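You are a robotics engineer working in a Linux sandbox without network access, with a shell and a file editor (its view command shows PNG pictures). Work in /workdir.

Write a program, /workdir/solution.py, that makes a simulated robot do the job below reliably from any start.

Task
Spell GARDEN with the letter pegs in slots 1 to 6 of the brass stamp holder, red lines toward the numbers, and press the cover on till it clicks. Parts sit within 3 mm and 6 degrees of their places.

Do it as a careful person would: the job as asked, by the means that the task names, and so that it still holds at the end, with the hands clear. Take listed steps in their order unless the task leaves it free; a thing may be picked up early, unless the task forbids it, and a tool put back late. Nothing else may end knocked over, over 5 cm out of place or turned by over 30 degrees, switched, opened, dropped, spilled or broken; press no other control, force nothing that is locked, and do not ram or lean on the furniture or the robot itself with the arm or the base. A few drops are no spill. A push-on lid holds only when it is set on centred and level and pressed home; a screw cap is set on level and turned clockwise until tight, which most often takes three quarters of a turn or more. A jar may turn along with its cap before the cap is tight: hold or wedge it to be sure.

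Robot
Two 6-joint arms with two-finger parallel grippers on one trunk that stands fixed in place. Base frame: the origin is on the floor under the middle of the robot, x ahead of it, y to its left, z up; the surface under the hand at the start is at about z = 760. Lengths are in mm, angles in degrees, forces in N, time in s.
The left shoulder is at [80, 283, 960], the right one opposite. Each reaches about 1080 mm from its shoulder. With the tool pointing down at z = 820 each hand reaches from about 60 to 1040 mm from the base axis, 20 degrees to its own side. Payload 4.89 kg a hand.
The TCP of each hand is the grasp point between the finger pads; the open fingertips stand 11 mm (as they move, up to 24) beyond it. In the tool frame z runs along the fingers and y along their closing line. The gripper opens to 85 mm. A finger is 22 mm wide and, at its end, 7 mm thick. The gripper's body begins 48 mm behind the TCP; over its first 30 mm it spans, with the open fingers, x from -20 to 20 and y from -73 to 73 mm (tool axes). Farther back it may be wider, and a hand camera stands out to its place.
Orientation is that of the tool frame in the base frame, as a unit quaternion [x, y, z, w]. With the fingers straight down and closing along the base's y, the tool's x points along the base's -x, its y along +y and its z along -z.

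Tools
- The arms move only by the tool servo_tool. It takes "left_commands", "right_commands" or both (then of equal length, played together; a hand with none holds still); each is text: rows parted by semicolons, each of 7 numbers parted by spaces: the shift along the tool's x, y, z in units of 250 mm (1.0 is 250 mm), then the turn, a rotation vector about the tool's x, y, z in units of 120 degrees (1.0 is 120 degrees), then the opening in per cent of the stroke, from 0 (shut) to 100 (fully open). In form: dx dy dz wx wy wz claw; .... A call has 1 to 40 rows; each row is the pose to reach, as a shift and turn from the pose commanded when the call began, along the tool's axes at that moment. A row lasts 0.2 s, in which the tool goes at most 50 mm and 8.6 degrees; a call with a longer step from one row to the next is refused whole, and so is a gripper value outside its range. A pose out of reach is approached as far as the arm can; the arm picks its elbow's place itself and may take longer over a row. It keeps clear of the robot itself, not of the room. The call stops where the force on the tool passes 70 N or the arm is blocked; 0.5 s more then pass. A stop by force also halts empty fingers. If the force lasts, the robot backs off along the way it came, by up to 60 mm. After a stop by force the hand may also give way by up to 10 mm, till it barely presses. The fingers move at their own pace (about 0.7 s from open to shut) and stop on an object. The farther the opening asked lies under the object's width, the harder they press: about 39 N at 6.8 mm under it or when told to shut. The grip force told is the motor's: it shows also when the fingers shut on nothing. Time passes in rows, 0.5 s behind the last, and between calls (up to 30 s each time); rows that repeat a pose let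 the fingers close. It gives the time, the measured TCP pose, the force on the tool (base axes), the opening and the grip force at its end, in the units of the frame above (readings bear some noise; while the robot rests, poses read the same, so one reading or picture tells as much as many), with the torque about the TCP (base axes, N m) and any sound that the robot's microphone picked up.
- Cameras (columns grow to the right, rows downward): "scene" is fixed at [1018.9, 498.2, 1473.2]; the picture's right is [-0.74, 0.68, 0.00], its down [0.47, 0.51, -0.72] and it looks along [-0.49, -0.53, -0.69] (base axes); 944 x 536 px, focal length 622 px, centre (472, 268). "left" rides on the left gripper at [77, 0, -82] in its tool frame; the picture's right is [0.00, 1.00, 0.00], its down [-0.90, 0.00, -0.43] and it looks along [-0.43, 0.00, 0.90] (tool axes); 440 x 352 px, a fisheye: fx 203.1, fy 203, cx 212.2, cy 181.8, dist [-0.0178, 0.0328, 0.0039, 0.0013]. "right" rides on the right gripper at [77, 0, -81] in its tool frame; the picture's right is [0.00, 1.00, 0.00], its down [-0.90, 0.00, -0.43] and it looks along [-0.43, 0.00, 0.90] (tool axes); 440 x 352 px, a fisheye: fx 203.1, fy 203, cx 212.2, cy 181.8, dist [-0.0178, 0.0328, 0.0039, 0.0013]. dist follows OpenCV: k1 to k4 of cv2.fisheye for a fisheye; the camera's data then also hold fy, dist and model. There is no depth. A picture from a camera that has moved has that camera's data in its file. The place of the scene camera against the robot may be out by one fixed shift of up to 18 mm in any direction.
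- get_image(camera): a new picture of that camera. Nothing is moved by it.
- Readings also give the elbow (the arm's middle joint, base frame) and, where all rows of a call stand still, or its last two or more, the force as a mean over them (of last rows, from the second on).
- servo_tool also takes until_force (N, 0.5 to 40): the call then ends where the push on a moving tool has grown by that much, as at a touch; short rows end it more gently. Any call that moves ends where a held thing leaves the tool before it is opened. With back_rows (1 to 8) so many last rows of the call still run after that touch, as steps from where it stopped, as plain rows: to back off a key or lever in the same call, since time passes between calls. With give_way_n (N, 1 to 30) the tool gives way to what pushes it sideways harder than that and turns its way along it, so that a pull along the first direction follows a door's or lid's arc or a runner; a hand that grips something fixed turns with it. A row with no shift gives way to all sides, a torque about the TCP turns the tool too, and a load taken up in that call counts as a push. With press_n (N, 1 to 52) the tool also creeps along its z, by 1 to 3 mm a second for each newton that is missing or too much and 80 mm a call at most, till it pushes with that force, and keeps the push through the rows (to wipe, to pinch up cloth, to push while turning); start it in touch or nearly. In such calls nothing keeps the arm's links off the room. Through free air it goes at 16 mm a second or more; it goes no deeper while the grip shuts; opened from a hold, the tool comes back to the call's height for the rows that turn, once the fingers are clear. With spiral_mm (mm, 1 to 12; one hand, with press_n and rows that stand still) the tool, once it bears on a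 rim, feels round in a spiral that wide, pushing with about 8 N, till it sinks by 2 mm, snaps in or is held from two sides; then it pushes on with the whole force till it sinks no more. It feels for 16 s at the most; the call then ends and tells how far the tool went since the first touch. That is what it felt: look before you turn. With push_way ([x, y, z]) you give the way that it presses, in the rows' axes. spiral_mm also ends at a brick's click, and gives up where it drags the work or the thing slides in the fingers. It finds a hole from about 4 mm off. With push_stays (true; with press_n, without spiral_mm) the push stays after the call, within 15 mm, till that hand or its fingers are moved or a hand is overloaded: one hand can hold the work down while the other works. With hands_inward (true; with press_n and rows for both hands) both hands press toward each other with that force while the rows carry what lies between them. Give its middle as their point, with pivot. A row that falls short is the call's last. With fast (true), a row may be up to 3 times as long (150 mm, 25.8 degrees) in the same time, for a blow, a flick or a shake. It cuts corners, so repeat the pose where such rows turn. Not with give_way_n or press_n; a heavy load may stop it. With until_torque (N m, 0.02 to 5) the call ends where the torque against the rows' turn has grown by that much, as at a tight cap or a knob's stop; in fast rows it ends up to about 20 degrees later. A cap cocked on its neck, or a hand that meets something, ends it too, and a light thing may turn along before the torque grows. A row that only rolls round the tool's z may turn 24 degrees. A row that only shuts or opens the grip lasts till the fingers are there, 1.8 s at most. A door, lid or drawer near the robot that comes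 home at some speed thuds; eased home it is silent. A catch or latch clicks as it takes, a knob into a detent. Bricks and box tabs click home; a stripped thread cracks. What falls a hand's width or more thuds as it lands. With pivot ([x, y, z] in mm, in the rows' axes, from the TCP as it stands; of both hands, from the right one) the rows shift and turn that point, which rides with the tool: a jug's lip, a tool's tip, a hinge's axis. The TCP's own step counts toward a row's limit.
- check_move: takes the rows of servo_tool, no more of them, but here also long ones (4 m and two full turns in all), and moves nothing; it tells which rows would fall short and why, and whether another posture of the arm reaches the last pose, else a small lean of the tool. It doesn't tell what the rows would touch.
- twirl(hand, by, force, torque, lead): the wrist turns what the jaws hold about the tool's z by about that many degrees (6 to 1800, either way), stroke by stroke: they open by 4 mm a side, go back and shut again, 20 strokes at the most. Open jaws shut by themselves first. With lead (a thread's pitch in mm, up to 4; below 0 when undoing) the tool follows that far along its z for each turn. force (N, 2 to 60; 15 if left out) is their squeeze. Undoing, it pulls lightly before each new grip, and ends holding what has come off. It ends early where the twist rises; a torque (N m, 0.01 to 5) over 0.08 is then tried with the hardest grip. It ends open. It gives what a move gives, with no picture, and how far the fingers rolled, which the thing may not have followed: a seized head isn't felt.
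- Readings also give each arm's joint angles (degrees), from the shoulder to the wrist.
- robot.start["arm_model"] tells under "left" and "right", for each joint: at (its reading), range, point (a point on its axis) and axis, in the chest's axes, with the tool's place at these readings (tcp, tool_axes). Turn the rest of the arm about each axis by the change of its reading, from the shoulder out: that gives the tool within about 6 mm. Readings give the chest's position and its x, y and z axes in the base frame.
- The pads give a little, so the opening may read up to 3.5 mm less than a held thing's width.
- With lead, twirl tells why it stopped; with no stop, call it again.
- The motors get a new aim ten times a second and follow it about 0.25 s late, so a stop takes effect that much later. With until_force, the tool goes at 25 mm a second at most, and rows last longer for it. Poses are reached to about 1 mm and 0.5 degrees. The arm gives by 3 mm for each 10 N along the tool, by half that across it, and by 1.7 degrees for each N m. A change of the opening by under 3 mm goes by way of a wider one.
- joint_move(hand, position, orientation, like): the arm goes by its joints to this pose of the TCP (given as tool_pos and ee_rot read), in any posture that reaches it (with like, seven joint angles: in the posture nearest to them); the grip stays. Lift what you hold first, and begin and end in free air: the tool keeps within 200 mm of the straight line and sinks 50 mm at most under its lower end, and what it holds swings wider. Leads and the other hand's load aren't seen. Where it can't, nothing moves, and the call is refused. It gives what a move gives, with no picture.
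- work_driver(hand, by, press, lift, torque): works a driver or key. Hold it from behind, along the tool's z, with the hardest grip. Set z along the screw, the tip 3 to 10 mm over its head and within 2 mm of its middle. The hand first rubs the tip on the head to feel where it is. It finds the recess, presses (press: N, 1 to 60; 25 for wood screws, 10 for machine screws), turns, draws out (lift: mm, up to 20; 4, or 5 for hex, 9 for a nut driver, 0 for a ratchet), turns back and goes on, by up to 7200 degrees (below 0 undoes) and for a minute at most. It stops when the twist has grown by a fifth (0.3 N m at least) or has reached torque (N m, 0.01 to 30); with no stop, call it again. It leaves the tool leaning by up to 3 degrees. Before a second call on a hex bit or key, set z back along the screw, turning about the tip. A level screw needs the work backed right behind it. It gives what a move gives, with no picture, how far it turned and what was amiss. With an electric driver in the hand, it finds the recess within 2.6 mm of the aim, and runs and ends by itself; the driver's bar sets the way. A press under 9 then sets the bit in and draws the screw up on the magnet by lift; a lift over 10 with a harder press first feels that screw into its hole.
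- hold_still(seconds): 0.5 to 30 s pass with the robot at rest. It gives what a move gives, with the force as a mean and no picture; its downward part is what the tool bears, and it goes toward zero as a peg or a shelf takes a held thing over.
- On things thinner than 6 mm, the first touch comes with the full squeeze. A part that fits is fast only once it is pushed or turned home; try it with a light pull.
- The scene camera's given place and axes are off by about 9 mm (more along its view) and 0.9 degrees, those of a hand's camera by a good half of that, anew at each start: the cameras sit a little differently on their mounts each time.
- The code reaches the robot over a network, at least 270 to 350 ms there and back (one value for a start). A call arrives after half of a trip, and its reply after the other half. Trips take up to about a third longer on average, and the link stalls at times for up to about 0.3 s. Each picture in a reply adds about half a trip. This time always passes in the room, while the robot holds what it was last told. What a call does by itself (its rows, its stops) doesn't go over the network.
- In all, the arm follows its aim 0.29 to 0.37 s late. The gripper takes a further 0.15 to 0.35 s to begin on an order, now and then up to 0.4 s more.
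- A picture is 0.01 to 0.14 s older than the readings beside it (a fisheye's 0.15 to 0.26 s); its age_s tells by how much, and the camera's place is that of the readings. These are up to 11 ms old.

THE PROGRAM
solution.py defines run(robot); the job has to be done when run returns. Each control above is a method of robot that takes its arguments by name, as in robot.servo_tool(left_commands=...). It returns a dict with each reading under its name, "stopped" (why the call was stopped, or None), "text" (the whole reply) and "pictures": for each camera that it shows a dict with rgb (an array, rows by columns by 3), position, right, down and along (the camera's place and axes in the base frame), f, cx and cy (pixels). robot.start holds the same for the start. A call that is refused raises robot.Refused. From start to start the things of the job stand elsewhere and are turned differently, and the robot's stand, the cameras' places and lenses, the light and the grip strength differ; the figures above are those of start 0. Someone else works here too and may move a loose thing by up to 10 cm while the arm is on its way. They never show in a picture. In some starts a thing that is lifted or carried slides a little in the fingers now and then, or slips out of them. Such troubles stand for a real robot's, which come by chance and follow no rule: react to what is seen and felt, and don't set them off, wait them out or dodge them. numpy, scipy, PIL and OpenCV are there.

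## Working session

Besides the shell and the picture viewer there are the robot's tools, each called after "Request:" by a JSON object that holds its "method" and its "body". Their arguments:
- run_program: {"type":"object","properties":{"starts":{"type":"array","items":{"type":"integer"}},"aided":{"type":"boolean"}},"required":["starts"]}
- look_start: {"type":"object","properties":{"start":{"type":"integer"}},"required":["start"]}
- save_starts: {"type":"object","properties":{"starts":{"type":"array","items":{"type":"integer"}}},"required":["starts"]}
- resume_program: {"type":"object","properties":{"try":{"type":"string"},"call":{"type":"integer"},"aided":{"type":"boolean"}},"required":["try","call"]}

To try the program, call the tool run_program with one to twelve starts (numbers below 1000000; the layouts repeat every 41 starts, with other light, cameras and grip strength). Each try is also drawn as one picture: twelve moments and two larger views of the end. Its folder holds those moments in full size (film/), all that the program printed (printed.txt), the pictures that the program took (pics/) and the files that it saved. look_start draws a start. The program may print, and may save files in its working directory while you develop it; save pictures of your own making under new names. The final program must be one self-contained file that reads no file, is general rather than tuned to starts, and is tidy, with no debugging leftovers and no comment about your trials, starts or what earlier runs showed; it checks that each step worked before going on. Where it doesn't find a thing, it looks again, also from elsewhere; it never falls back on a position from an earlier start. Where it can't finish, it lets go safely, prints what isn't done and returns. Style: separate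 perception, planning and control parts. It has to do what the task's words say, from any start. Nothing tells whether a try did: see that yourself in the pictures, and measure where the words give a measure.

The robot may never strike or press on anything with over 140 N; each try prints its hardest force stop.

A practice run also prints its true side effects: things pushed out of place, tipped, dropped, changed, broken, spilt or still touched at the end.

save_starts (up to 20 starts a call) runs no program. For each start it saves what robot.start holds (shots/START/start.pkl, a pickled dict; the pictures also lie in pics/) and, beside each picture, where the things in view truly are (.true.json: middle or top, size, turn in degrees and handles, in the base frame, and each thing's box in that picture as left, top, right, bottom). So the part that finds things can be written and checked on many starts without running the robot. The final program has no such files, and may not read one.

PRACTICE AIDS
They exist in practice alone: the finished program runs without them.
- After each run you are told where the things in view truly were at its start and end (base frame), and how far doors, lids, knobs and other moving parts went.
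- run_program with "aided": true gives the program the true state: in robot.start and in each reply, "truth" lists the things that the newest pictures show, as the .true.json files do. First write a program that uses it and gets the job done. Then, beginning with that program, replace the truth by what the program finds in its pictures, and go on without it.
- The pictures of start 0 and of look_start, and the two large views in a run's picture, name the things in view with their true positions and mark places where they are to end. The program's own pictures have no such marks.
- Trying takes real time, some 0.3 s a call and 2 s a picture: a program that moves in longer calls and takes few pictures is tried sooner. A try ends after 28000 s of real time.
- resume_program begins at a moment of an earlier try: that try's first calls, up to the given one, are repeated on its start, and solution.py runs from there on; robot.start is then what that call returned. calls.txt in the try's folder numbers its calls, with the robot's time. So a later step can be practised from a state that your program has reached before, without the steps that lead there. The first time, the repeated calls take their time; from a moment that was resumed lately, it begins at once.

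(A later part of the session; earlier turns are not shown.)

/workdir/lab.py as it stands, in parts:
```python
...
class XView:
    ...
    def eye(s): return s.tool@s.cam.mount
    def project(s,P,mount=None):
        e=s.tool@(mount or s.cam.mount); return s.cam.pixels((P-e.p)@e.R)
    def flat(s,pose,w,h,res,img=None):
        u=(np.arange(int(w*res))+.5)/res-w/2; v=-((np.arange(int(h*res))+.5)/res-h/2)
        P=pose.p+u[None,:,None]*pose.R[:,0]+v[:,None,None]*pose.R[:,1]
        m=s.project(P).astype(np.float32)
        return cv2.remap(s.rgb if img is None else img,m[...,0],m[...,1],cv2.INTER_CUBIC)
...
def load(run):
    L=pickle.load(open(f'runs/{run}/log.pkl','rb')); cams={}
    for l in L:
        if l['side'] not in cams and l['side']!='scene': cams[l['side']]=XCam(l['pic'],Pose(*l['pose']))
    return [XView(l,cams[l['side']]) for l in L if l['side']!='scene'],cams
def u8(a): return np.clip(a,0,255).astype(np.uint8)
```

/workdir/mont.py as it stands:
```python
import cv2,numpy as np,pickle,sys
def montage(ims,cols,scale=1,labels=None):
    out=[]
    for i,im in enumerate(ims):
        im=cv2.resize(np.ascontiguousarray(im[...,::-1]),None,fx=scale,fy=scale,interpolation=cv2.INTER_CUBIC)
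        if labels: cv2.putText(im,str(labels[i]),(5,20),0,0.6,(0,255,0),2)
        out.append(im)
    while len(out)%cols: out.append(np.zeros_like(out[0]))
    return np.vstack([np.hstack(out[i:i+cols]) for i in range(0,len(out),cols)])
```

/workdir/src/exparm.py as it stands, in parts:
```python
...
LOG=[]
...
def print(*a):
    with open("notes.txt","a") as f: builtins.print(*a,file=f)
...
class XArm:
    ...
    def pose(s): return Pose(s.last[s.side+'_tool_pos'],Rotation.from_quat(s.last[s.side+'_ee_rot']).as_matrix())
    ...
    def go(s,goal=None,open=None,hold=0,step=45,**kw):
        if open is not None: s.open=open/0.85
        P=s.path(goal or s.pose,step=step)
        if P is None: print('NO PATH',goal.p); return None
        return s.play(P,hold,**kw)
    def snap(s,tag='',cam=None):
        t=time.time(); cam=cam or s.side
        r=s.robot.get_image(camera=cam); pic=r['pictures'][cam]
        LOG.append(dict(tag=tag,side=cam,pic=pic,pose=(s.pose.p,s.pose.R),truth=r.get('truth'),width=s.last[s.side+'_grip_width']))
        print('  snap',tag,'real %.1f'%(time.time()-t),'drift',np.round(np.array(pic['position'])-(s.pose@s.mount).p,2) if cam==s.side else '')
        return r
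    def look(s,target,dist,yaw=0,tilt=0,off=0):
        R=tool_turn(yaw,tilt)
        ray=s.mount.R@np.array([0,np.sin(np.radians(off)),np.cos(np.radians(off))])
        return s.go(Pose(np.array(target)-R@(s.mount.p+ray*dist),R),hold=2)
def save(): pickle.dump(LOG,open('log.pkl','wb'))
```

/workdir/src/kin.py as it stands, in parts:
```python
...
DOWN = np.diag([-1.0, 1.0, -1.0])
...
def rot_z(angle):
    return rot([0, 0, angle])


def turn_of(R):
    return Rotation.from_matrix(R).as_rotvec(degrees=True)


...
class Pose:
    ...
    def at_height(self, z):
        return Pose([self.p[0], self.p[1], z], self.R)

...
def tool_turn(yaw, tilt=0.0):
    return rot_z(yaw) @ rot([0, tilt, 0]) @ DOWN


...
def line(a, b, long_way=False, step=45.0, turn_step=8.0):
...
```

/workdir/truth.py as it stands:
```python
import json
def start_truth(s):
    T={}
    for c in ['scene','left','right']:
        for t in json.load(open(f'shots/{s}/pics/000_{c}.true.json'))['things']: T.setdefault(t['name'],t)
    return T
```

View /workdir/tmp/a.png

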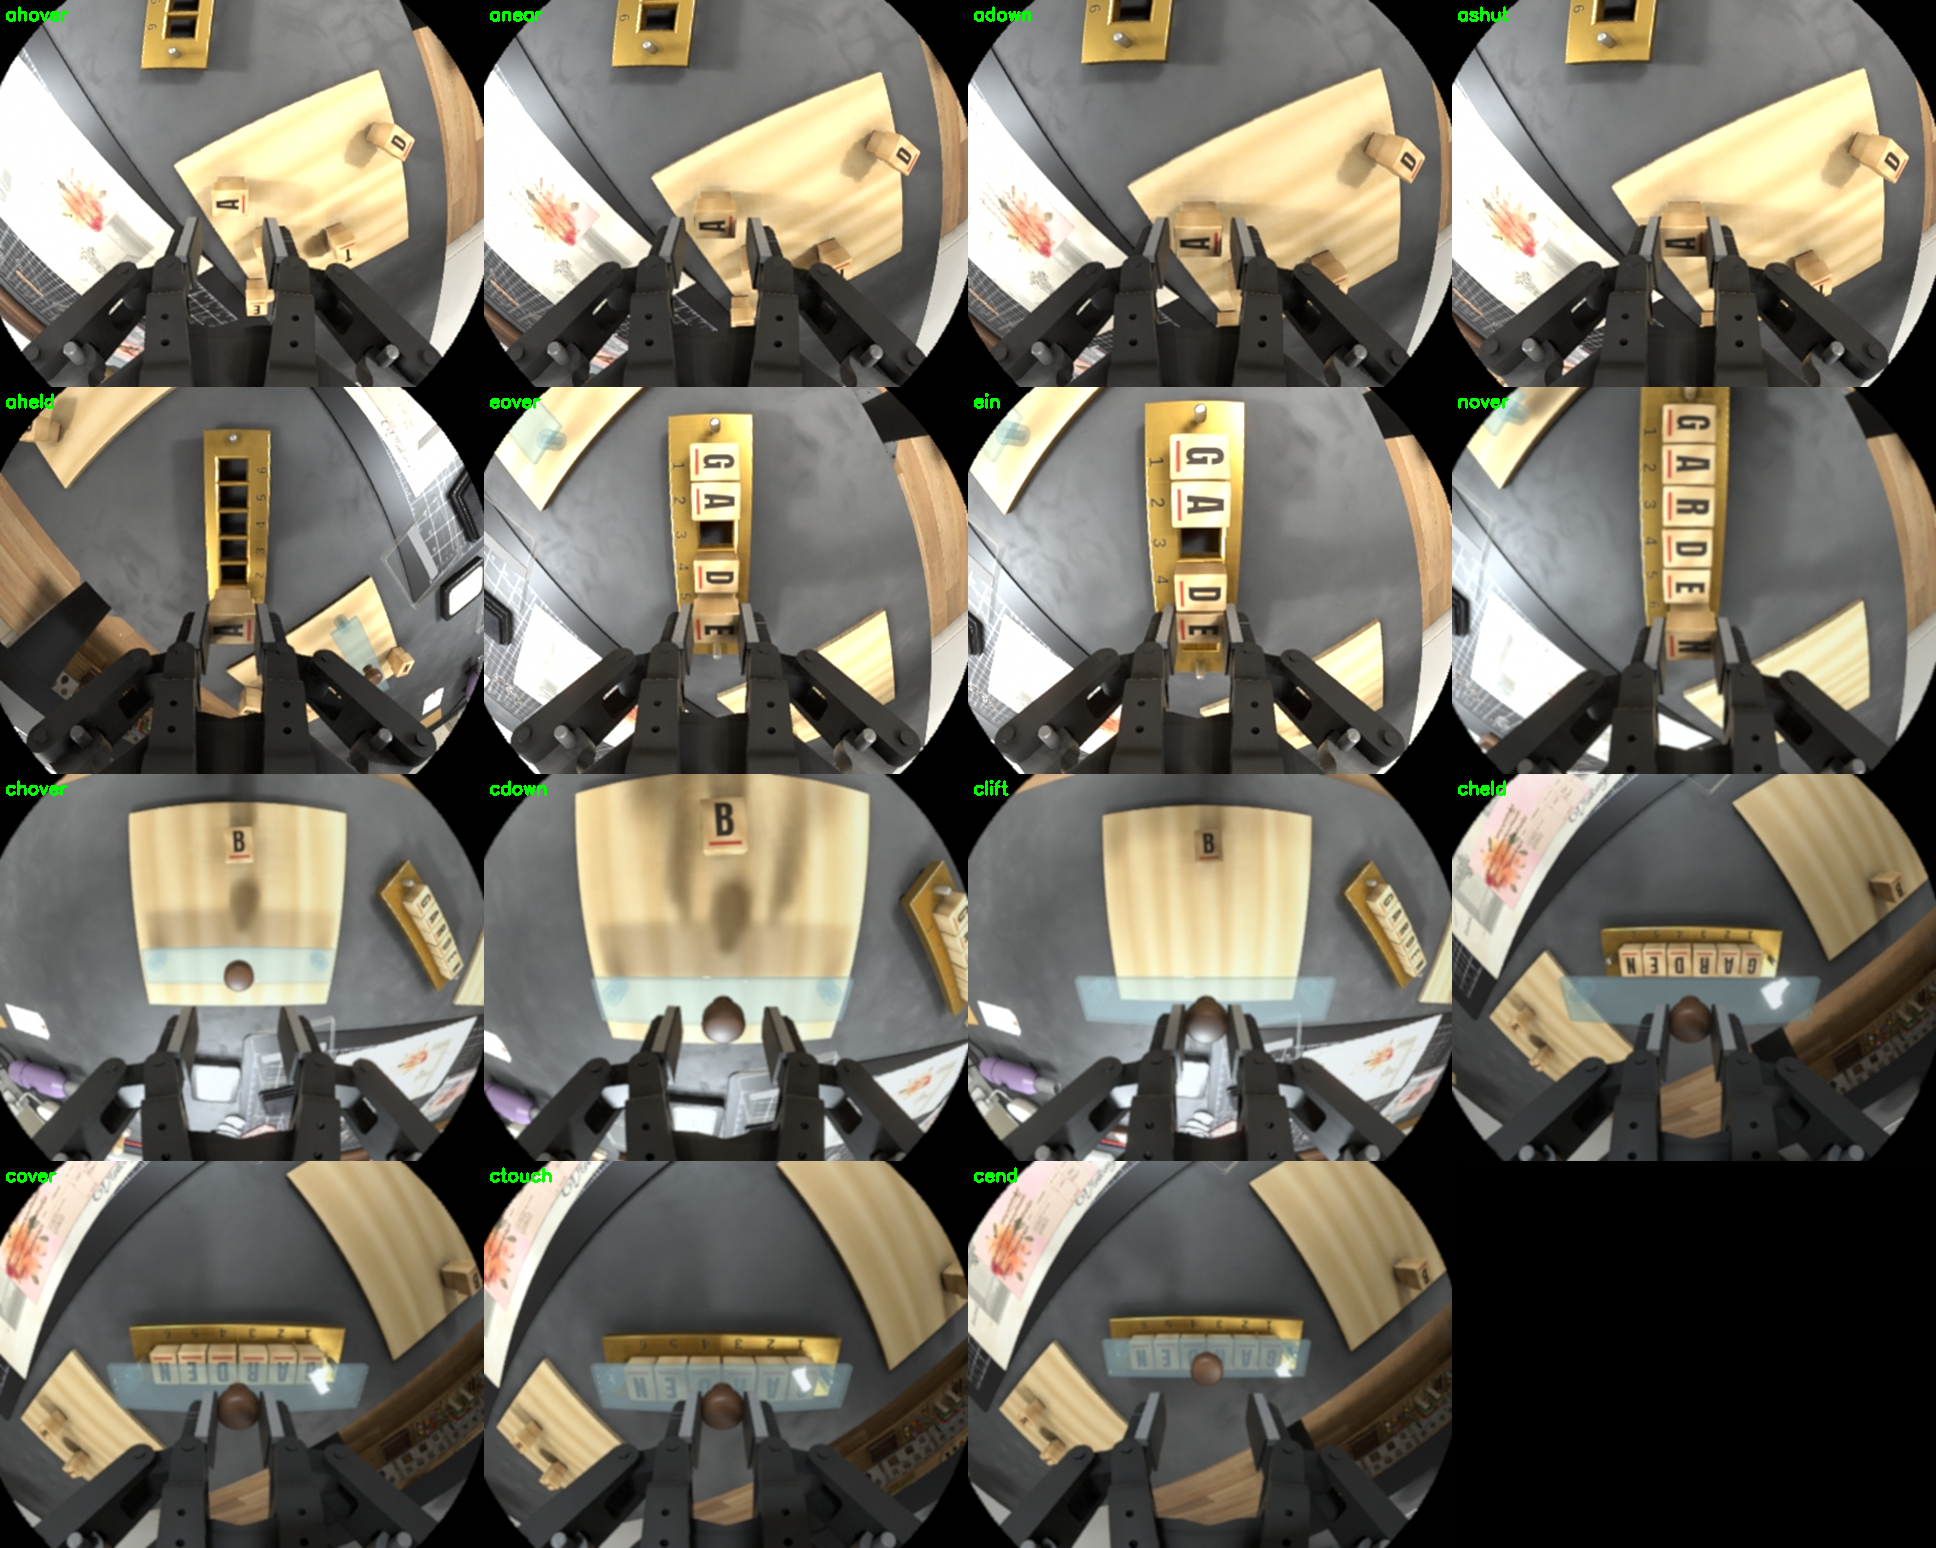

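```bash
cd /workdir; python3 -c "
import pickle,numpy as np
for s in (1,7):
  L=pickle.load(open(f'runs/007_start{s}/log.pkl','rb'))
  prev={}
  for l in L:
    for t in l['truth']:
        n=t['name']; k=(t['centre'],t['yaw'],t['tilt'])
        if n in prev and prev[n]!=k and (n=='stamp holder' or (s==1 and n=='letter d peg')): print(s,l['tag'],n,prev[n],k,l['pose'][0])
        prev[n]=k
    if l['tag'].endswith('shut'):
        c=l['tag'][0]; t=[t for t in l['truth'] if t['name']==f'letter {c} peg']
        if t: print('  ',s,c,'peg-tool',np.round(np.array(t[0]['centre'])-l['pose'][0],1))
"; grep -v snap runs/007_start7/notes.txt | sed 's/ real.*//; s/stop None//; s/stop stopped.*/STOP/' | cut -c1-150 | sed -n '27,66p' | grep -B2 -A1 "n [13] t.*8[012].\..\] err.*STOP" | grep left
cat > t3.py <<'E'
from lab import *
V,cams=load('007_start7'); V={v.tag:v for v in V}
ims=[u8(V[t].rgb[y0:y0+120,x0:x0+160]) for t,x0,y0 in [('gnear',130,150),('gheld',130,170),('dheld',130,170),('rheld',130,170),('gin',130,170),('chover',140,120),('cnear',70,150),('clift',70,150),('eover',130,20)]]
cv2.imwrite('tmp/a.png',montage(ims,3,4))
E
python3 t3.py
```

```text
left n 2 t 79.6 p [687.9 -67.8 831.6] err [ 0.49  0.68 -0.4 ] [ 0.05  0.15 -0.2 ] F [0.0, -0.1, 0.7] w 26.0 23.6 
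left n 2 t 81.0 p [687.  -68.6 831.7] err [-0.41 -0.12 -0.3 ] [-0.05  0.1   0.31] F [0.2, 0.0, -0.8] w 26.0 23.7 
left n 1 t 83.8 p [687.4 -68.  809.1] err [-0.01  0.48  5.1 ] [-0.05 -0.15 -0.05] F [-0.4, -0.1, -0.1] w 26.0 23.3 STOP
   >> ["stopped in row 1 (left hand): the force on the tool changed by as much as was asked; the commanded pose now lies on the row's line, as far alo
left n 2 t 107.1 p [700.6 -51.7 830.8] err [-0.35 -0.55 -1.2 ] [-0.31 -0.15  0.1 ] F [0.1, -1.3, -0.2] w 25.9 23.4 
left n 2 t 108.4 p [700.7 -51.6 830.8] err [-0.25 -0.45 -1.2 ] [-0.31 -0.15 -0.41] F [-0.4, 0.2, 0.3] w 25.9 23.6 
left n 1 t 111.1 p [701.1 -51.9 809.4] err [ 0.15 -0.75  5.4 ] [ 0.62  0.05 -0.05] F [-2.8, 2.6, 1.5] w 25.9 24.2 STOP
   >> ["stopped in row 1 (left hand): the force on the tool changed by as much as was asked; the commanded pose now lies on the row's line, as far aloTraceback (most recent call last):
  File "<string>", line 8, in <module>
    n=t['name']; k=(t['centre'],t['yaw'],t['tilt'])
                                ~^^^^^^^
KeyError: 'yaw'
```

View /workdir/tmp/a.png

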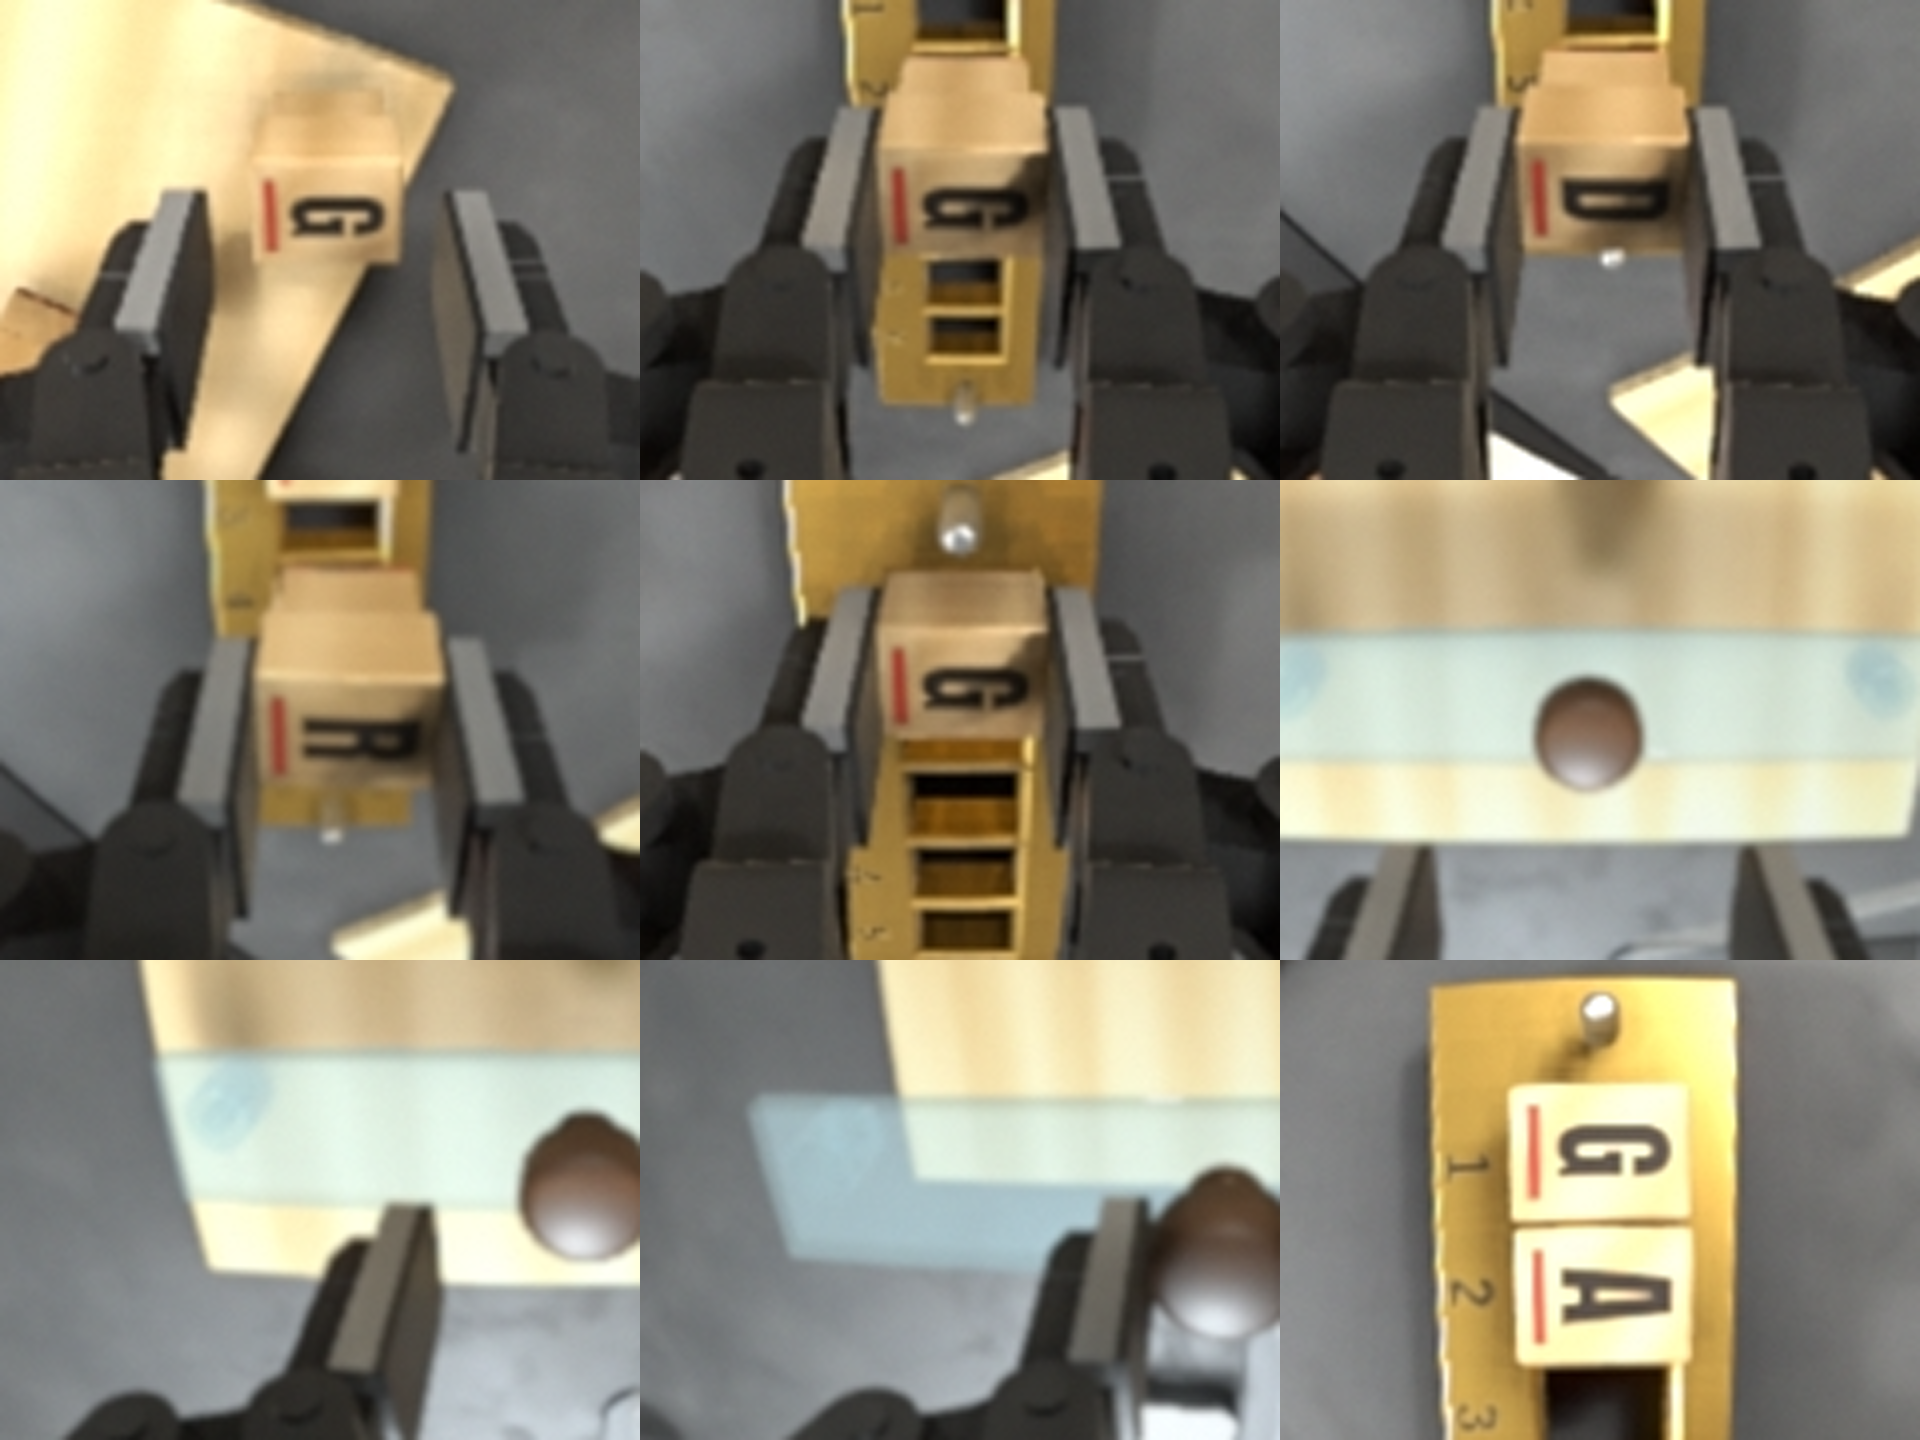

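```bash
cd /workdir; python3 -c "
import pickle,numpy as np
for s in (1,7):
  L=pickle.load(open(f'runs/007_start{s}/log.pkl','rb'))
  prev={}
  for l in L:
    for t in l['truth']:
        n=t['name']; k=(t['centre'],t.get('yaw'),t.get('tilt'))
        if n in prev and prev[n]!=k and (n=='stamp holder' or (s==1 and n=='letter d peg')): print(s,l['tag'],n,prev[n],k,l['pose'][0])
        prev[n]=k
    if l['tag'].endswith('shut'):
        c=l['tag'][0]; t=[t for t in l['truth'] if t['name']==f'letter {c} peg']
        if t: print('  ',s,c,'peg-tool',np.round(np.array(t[0]['centre'])-l['pose'][0],1))
"
cat > t4.py <<'E'
from lab import *
# letter close-ups rectified with calibrated mounts from survey runs
M=pickle.load(open('tmp/mounts.pkl','rb'))
ims=[];lab=[]
for s in [0,22,36,13]:
    V,cams=load(f'006_start{s}'); T=start_truth(s)
    for side in cams: cams[side].mount=Pose(*M[s,side])
    for c in 'gardenstb':
        t=T[f'letter {c} peg']
        if t['tilt']: ims.append(np.zeros((272,232,3),np.uint8)); continue
        P=Pose(t['centre'],rot_z(t['yaw'])).at_height(t['foot_top_z'][1])
        def q(v):
            uv=v.project(P.p); d=v.eye.p-P.p
            return (d[2]/np.linalg.norm(d)**2) if 15<uv[1]<205 and 40<uv[0]<400 else 0
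        v=max(V,key=q); ims.append(u8(v.flat(P,29,34,8)))
cv2.imwrite('tmp/a.png',montage(ims,9,.9))
E
python3 t4.py
```

```text
   1 g peg-tool [ -0.1   1.2 -29. ]
   1 a peg-tool [ -0.3   0.3 -28.6]
1 dnear letter d peg ([551.0, 146.0, 786.0], 0.0, 0) ([620.0, 166.0, 786.0], 0.0, 0) [550.5 145.9 834.8]
1 ddown letter d peg ([620.0, 166.0, 786.0], 0.0, 0) ([635.0, 170.0, 786.0], -60.0, 0) [621.1 162.8 814.4]
1 dshut letter d peg ([635.0, 170.0, 786.0], -60.0, 0) ([641.0, 164.0, 786.0], -42.0, 0) [621.  162.7 814.5]
   1 d peg-tool [ 20.    1.3 -28.5]
   1 e peg-tool [  0.4   0.2 -28.6]
   1 r peg-tool [  0.5  -0.1 -28.2]
   1 n peg-tool [  0.2   0.3 -28. ]
   7 g peg-tool [  1.5   0.8 -28.6]
   7 a peg-tool [ -0.5  -0.6 -27.8]
   7 d peg-tool [  0.6   0.1 -29.2]
   7 e peg-tool [  0.4  -0.2 -29.6]
   7 r peg-tool [ -1.5  -1.1 -28. ]
7 rin stamp holder ([683.0, -79.0, 777.0], 52.0, 0) ([680.0, -79.0, 777.0], 52.0, 0) [671.5 -85.4 807.9]
   7 n peg-tool [  0.3  -0.1 -28.1]
```

View /workdir/tmp/a.png

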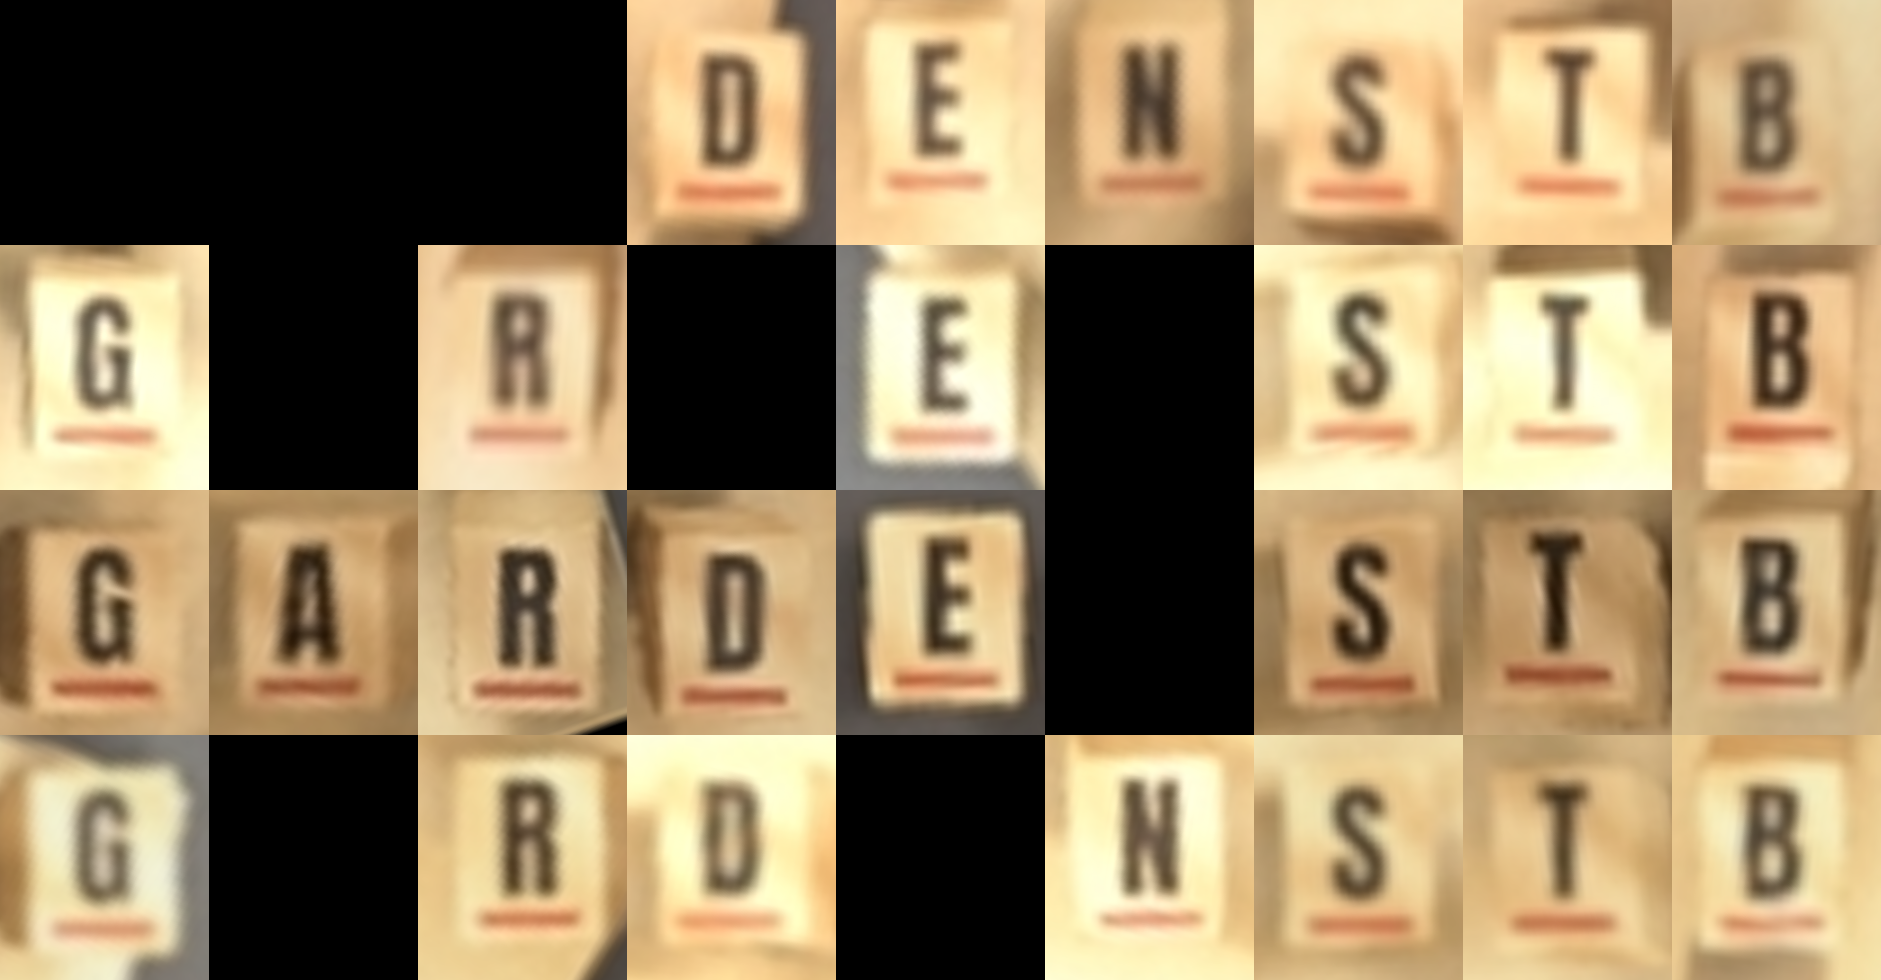

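```bash
cd /workdir; cat src/kin.py src/exparm.py > solution.py; cat >> solution.py <<'E'
np.set_printoptions(precision=2,suppress=True)
def run(robot):
    R=XArm(robot,'right'); L=XArm(robot,'left')
    out=[]
    def step(v,tag,n=1):
        r=robot.servo_tool(right_commands=';'.join([' '.join(f'{x:.6f}' for x in np.r_[np.array(v[:3])/250,np.array(v[3:])/120,40])]*n))
        R.last=r; print(tag,R.pose.p,turn_of(R.pose.R@DOWN),r['right_joint angles'])
    R.go(Pose([620,-150,900],DOWN),open=34,hold=2)
    for k in range(14): step([0.3,0,0,0,0,0],'x')
    for k in range(6): step([-0.3,0,0,0,0,0],'-x')
    for k in range(10): step([0,0.3,0,0,0,0],'y')
    for k in range(8): step([0,0,0,0,0,.15],'rz')
    for k in range(8): step([0,0,3,0,0,0],'z')
    for k in range(4): step([0,0,24*(-1)**(k+1),0,0,0],'Z')
    # pictures of the right gripper from the left camera
    R.go(Pose([600,-100,1000],tool_turn(90)))
    L.look([600,-100,1030],230,-90,-55); L.snap('front')
    R.go(Pose([600,-100,1000],tool_turn(0))); L.snap('side'); LOG[-1]['other']=(R.pose.p,R.pose.R)
    R.go(Pose([600,-100,1000],tool_turn(-90))); L.snap('back'); LOG[-1]['other']=(R.pose.p,R.pose.R)
    save()
E

```

```text
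(no output)
```

Request:
{"method": "run_program", "body": {"starts": [3]}}

```text
start 3: the program ran to its end; ended at 73 s after 58 calls; force stops 0; side effects: none; picture: runs/008_start3/film.png
truly, at the start (base frame, mm): stamp holder middle [629.0, 54.0, 777.0], turned -80.0 degrees; letter g peg middle [577.0, 248.0, 786.0], turned -176.0 degrees; letter a peg middle [731.0, 224.0, 786.0], turned 60.0 degrees; letter r peg middle [752.0, -248.0, 770.0], turned 2.0 degrees; letter d peg middle [603.0, 365.0, 786.0], turned 86.0 degrees; letter e peg middle [516.0, 159.0, 778.0], turned -150.0 degrees; letter n peg middle [589.0, -313.0, 770.0], turned 68.0 degrees; clear cover middle [629.0, -75.0, 793.0], turned 0.0 degrees; letter t peg middle [623.0, 317.0, 786.0], turned -1.0 degrees; letter s peg middle [689.0, 289.0, 786.0], turned -180.0 degrees; letter b peg middle [559.0, -159.0, 786.0], turned 85.0 degrees; first letter board middle [631.0, 285.0, 764.0], turned -85.0 degrees; second letter board middle [613.0, -167.0, 764.0], turned -98.0 degrees; square acrylic block middle [802.0, -122.0, 770.0], turned -77.0 degrees; long lettering stamp middle [802.0, -122.0, 764.0], turned 103.0 degrees; pink ledger card middle [866.0, 83.0, 763.0], turned -82.0 degrees
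truly, at the end (base frame, mm): stamp holder middle [629.0, 54.0, 777.0], turned -80.0 degrees; letter g peg middle [577.0, 248.0, 786.0], turned -176.0 degrees; letter a peg middle [731.0, 224.0, 786.0], turned 60.0 degrees; letter r peg middle [752.0, -248.0, 770.0], turned 2.0 degrees; letter d peg middle [603.0, 365.0, 786.0], turned 86.0 degrees; letter e peg middle [516.0, 159.0, 778.0], turned -150.0 degrees; letter n peg middle [589.0, -313.0, 770.0], turned 68.0 degrees; clear cover middle [629.0, -75.0, 793.0], turned 0.0 degrees; letter b peg middle [559.0, -159.0, 786.0], turned 85.0 degrees; second letter board middle [613.0, -167.0, 764.0], turned -98.0 degrees; square acrylic block middle [802.0, -122.0, 770.0], turned -77.0 degrees; long lettering stamp middle [802.0, -122.0, 764.0], turned 103.0 degrees; ink pad lid middle [864.0, -228.0, 766.0], turned -4.0 degrees; black ink pad middle [909.0, -109.0, 771.0], turned -74.0 degrees; pink ledger card middle [866.0, 83.0, 763.0], turned -82.0 degrees; letter s peg middle [689.0, 289.0, 786.0], turned -180.0 degrees
```

```bash
cd /workdir; cut -c1-130 runs/008_start3/notes.txt; cat > t5.py <<'E'
from lab import *
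V,cams=load('008_start3'); L=pickle.load(open('runs/008_start3/log.pkl','rb'))
ims=[]
for v,l in zip(V[1:],L[1:]):
    o=Pose(*l['other'])
    R=np.array([[-1,0,0],[0,0,1],[0,1,0]]).T
    im=u8(v.flat(Pose(o.p+[0,0,55],R),220,200,4,np.sqrt(v.rgb/255)*255))
    for a in range(-100,101,20): cv2.line(im,((a+110)*4,0),((a+110)*4,800),(0,255,0) if a else (255,0,0),1)
    for z in range(-40,160,20): cv2.line(im,(0,(155-z)*4),(880,(155-z)*4),(0,255,0) if z else (255,0,0),1)
    ims.append(im)
cv2.imwrite('tmp/a.png',montage(ims,2,1))
E
python3 t5.py
```

```text
right n 6 t 2.0 p [ 620.3 -149.9  899.5] err [ 0.3  0.1 -0.5] [0. 0. 0.] F [-0.6, -0.4, 0.4] w 34.1 0.0 stop None real 1.4
x [ 620.2 -149.8  899.6] [0. 0. 0.] [13.3, 24.1, 0.0, 97.6, 121.8, 90.0, 13.3]
x [ 620.2 -149.8  899.6] [0. 0. 0.] [13.3, 24.2, 0.0, 97.6, 121.8, 90.0, 13.3]
x [ 620.2 -149.8  899.6] [0. 0. 0.] [13.3, 24.2, 0.0, 97.6, 121.8, 90.0, 13.3]
x [ 619.4 -149.8  899.3] [0. 0. 0.] [13.3, 24.0, 0.0, 97.8, 121.8, 90.0, 13.3]
x [ 619.4 -149.8  899.4] [0. 0. 0.] [13.3, 24.1, 0.0, 97.8, 121.8, 90.0, 13.3]
x [ 618.2 -149.6  900.4] [0. 0. 0.] [13.3, 23.9, 0.0, 97.8, 121.8, 90.0, 13.3]
x [ 618.2 -149.7  900.4] [0. 0. 0.] [13.3, 23.9, 0.0, 97.8, 121.8, 90.0, 13.3]
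x [ 618.2 -149.7  900.4] [0. 0. 0.] [13.3, 23.9, 0.0, 97.8, 121.8, 90.0, 13.3]
x [ 617.2 -149.8  900.2] [0. 0. 0.] [13.4, 23.8, 0.0, 98.0, 121.8, 90.0, 13.4]
x [ 617.3 -149.8  900.3] [0. 0. 0.] [13.4, 23.8, 0.0, 98.0, 121.8, 90.0, 13.4]
x [ 616.2 -149.5  900.3] [0. 0. 0.] [13.4, 23.7, 0.0, 98.2, 121.9, 90.0, 13.4]
x [ 616.2 -149.5  900.4] [0. 0. 0.] [13.4, 23.7, 0.0, 98.1, 121.9, 90.0, 13.4]
x [ 616.2 -149.5  900.4] [0. 0. 0.] [13.4, 23.7, 0.0, 98.1, 121.9, 90.0, 13.4]
x [ 616.2 -149.5  900.4] [0. 0. 0.] [13.4, 23.7, 0.0, 98.1, 121.9, 90.0, 13.4]
-x [ 616.2 -149.4  900.4] [0. 0. 0.] [13.4, 23.7, 0.0, 98.1, 121.9, 90.0, 13.4]
-x [ 616.2 -149.4  900.4] [0. 0. 0.] [13.4, 23.7, 0.0, 98.1, 121.9, 90.0, 13.4]
-x [ 616.2 -149.5  900.4] [0. 0. 0.] [13.4, 23.7, 0.0, 98.1, 121.9, 90.0, 13.4]
-x [ 617.3 -149.6  900.3] [0. 0. 0.] [13.4, 23.8, 0.0, 98.0, 121.8, 90.0, 13.4]
-x [ 617.2 -149.6  900.3] [0. 0. 0.] [13.4, 23.8, 0.0, 98.0, 121.8, 90.0, 13.4]
-x [ 617.2 -149.6  900.3] [0. 0. 0.] [13.4, 23.8, 0.0, 98.0, 121.8, 90.0, 13.4]
y [ 618.3 -149.8  899.6] [0. 0. 0.] [13.3, 24.0, 0.0, 97.9, 121.9, 90.0, 13.3]
y [ 618.1 -149.7  899.6] [0. 0. 0.] [13.4, 23.9, 0.0, 97.9, 121.9, 90.0, 13.3]
y [ 618.4 -148.7  899.7] [0. 0. 0.] [13.4, 24.0, 0.0, 97.8, 121.8, 90.0, 13.4]
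y [ 618.2 -148.7  900.8] [0. 0. 0.] [13.4, 23.9, 0.0, 97.8, 121.7, 90.0, 13.4]
y [ 618.2 -148.7  900.7] [0. 0. 0.] [13.4, 23.9, 0.0, 97.8, 121.7, 90.0, 13.4]
y [ 618.2 -148.7  900.7] [0. 0. 0.] [13.4, 23.9, 0.0, 97.8, 121.7, 90.0, 13.4]
y [ 618.2 -148.7  900.7] [0. 0. 0.] [13.4, 23.9, 0.0, 97.8, 121.7, 90.0, 13.4]
y [ 618.2 -147.5  899.7] [0. 0. 0.] [13.5, 24.1, 0.0, 97.7, 121.8, 90.0, 13.5]
y [ 618.2 -147.5  899.8] [0. 0. 0.] [13.5, 24.1, 0.0, 97.7, 121.8, 90.0, 13.5]
y [ 618.2 -147.5  899.7] [0. 0. 0.] [13.5, 24.1, 0.0, 97.7, 121.8, 90.0, 13.5]
rz [ 618.1 -147.5  899.7] [0. 0. 0.] [13.5, 24.1, 0.0, 97.7, 121.8, 90.0, 13.5]
rz [ 617.1 -147.5  900.6] [ 0.    0.   -0.46] [13.6, 23.9, 0.0, 97.8, 121.7, 90.0, 14.1]
rz [ 617.2 -147.5  900.6] [ 0.    0.   -0.46] [13.6, 23.9, 0.0, 97.8, 121.7, 90.0, 14.1]
rz [ 617.2 -147.5  900.6] [ 0.    0.   -0.46] [13.6, 23.9, 0.0, 97.8, 121.7, 90.0, 14.1]
rz [ 618.6 -146.6  900.7] [ 0.    0.   -0.46] [13.6, 24.1, 0.0, 97.5, 121.6, 90.0, 14.1]
rz [ 618.6 -146.6  900.7] [ 0.    0.   -1.03] [13.6, 24.0, 0.0, 97.6, 121.6, 90.0, 14.6]
rz [ 618.6 -146.6  900.7] [ 0.    0.   -1.03] [13.6, 24.0, 0.0, 97.6, 121.6, 90.0, 14.6]
rz [ 617.6 -146.6  900.6] [ 0.    0.   -1.03] [13.7, 23.9, 0.0, 97.7, 121.7, 90.0, 14.6]
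z [ 617.5 -146.6  897.7] [ 0.    0.   -1.03] [13.7, 24.2, 0.0, 97.9, 122.1, 90.0, 14.6]
z [ 617.3 -146.7  894.5] [ 0.    0.   -1.03] [13.7, 24.4, 0.0, 98.1, 122.5, 90.0, 14.6]
z [ 617.4 -146.7  891.5] [ 0.    0.   -1.03] [13.7, 24.6, 0.0, 98.3, 122.9, 90.0, 14.6]
z [ 617.4 -146.5  888.7] [ 0.    0.   -1.03] [13.7, 24.8, 0.0, 98.4, 123.3, 90.0, 14.6]
z [ 617.4 -146.6  885.5] [ 0.    0.   -1.03] [13.6, 25.1, 0.0, 98.6, 123.7, 90.0, 14.6]
z [ 617.7 -146.6  882.5] [ 0.    0.   -1.03] [13.6, 25.3, 0.0, 98.8, 124.1, 90.0, 14.6]
z [ 617.7 -146.6  879.5] [ 0.    0.   -1.03] [13.6, 25.5, 0.0, 99.0, 124.5, 90.0, 14.6]
z [ 617.8 -146.7  876.4] [ 0.    0.   -1.03] [13.6, 25.8, 0.0, 99.1, 124.9, 90.0, 14.6]
Z [ 618.  -146.9  900.7] [ 0.   -0.11 -1.03] [13.6, 24.0, 0.0, 97.7, 121.7, 90.0, 14.6]
Z [ 619.1 -146.9  876.8] [ 0.    0.   -1.03] [13.6, 25.9, 0.0, 98.9, 124.8, 90.0, 14.6]
Z [ 618.1 -146.9  899.3] [ 0.   -0.11 -1.03] [13.6, 24.1, 0.0, 97.8, 121.9, 90.0, 14.6]
Z [ 617.8 -147.8  876.2] [ 0.    0.   -1.03] [13.5, 25.8, 0.0, 99.2, 125.0, 90.0, 14.5]
right n 12 t 60.0 p [ 600.9  -98.9 1001.5] err [0.9 1.1 1.5] [ 0.16 -0.16 -0.16] F [0.1, 0.4, -0.1] w 34.1 0.1 stop None real 1.8
left n 21 t 65.1 p [ 598.9   15.9 1082.5] err [-1.19 -0.59 -1.07] [0.09 0.04 0.07] F [0.2, -0.2, 0.7] w 85.2 0.0 stop None real 3.
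  snap front real 1.8 drift [ 0.35  0.59 -0.85]
right n 12 t 68.9 p [ 599.8 -100.1  998.3] err [-0.2 -0.1 -1.7] [-0.11  0.23 -0.11] F [0.2, 0.3, -0.2] w 34.1 0.1 stop None real 2
  snap side real 1.1 drift [ 0.35  0.69 -0.75]
right n 12 t 72.6 p [ 599.6  -99.8 1000.4] err [-0.4  0.2  0.4] [-0.    0.16 -0.16] F [0.5, 0.4, -0.6] w 34.1 0.0 stop None real 2
  snap back real 1.5 drift [ 0.35  0.69 -0.75]
```

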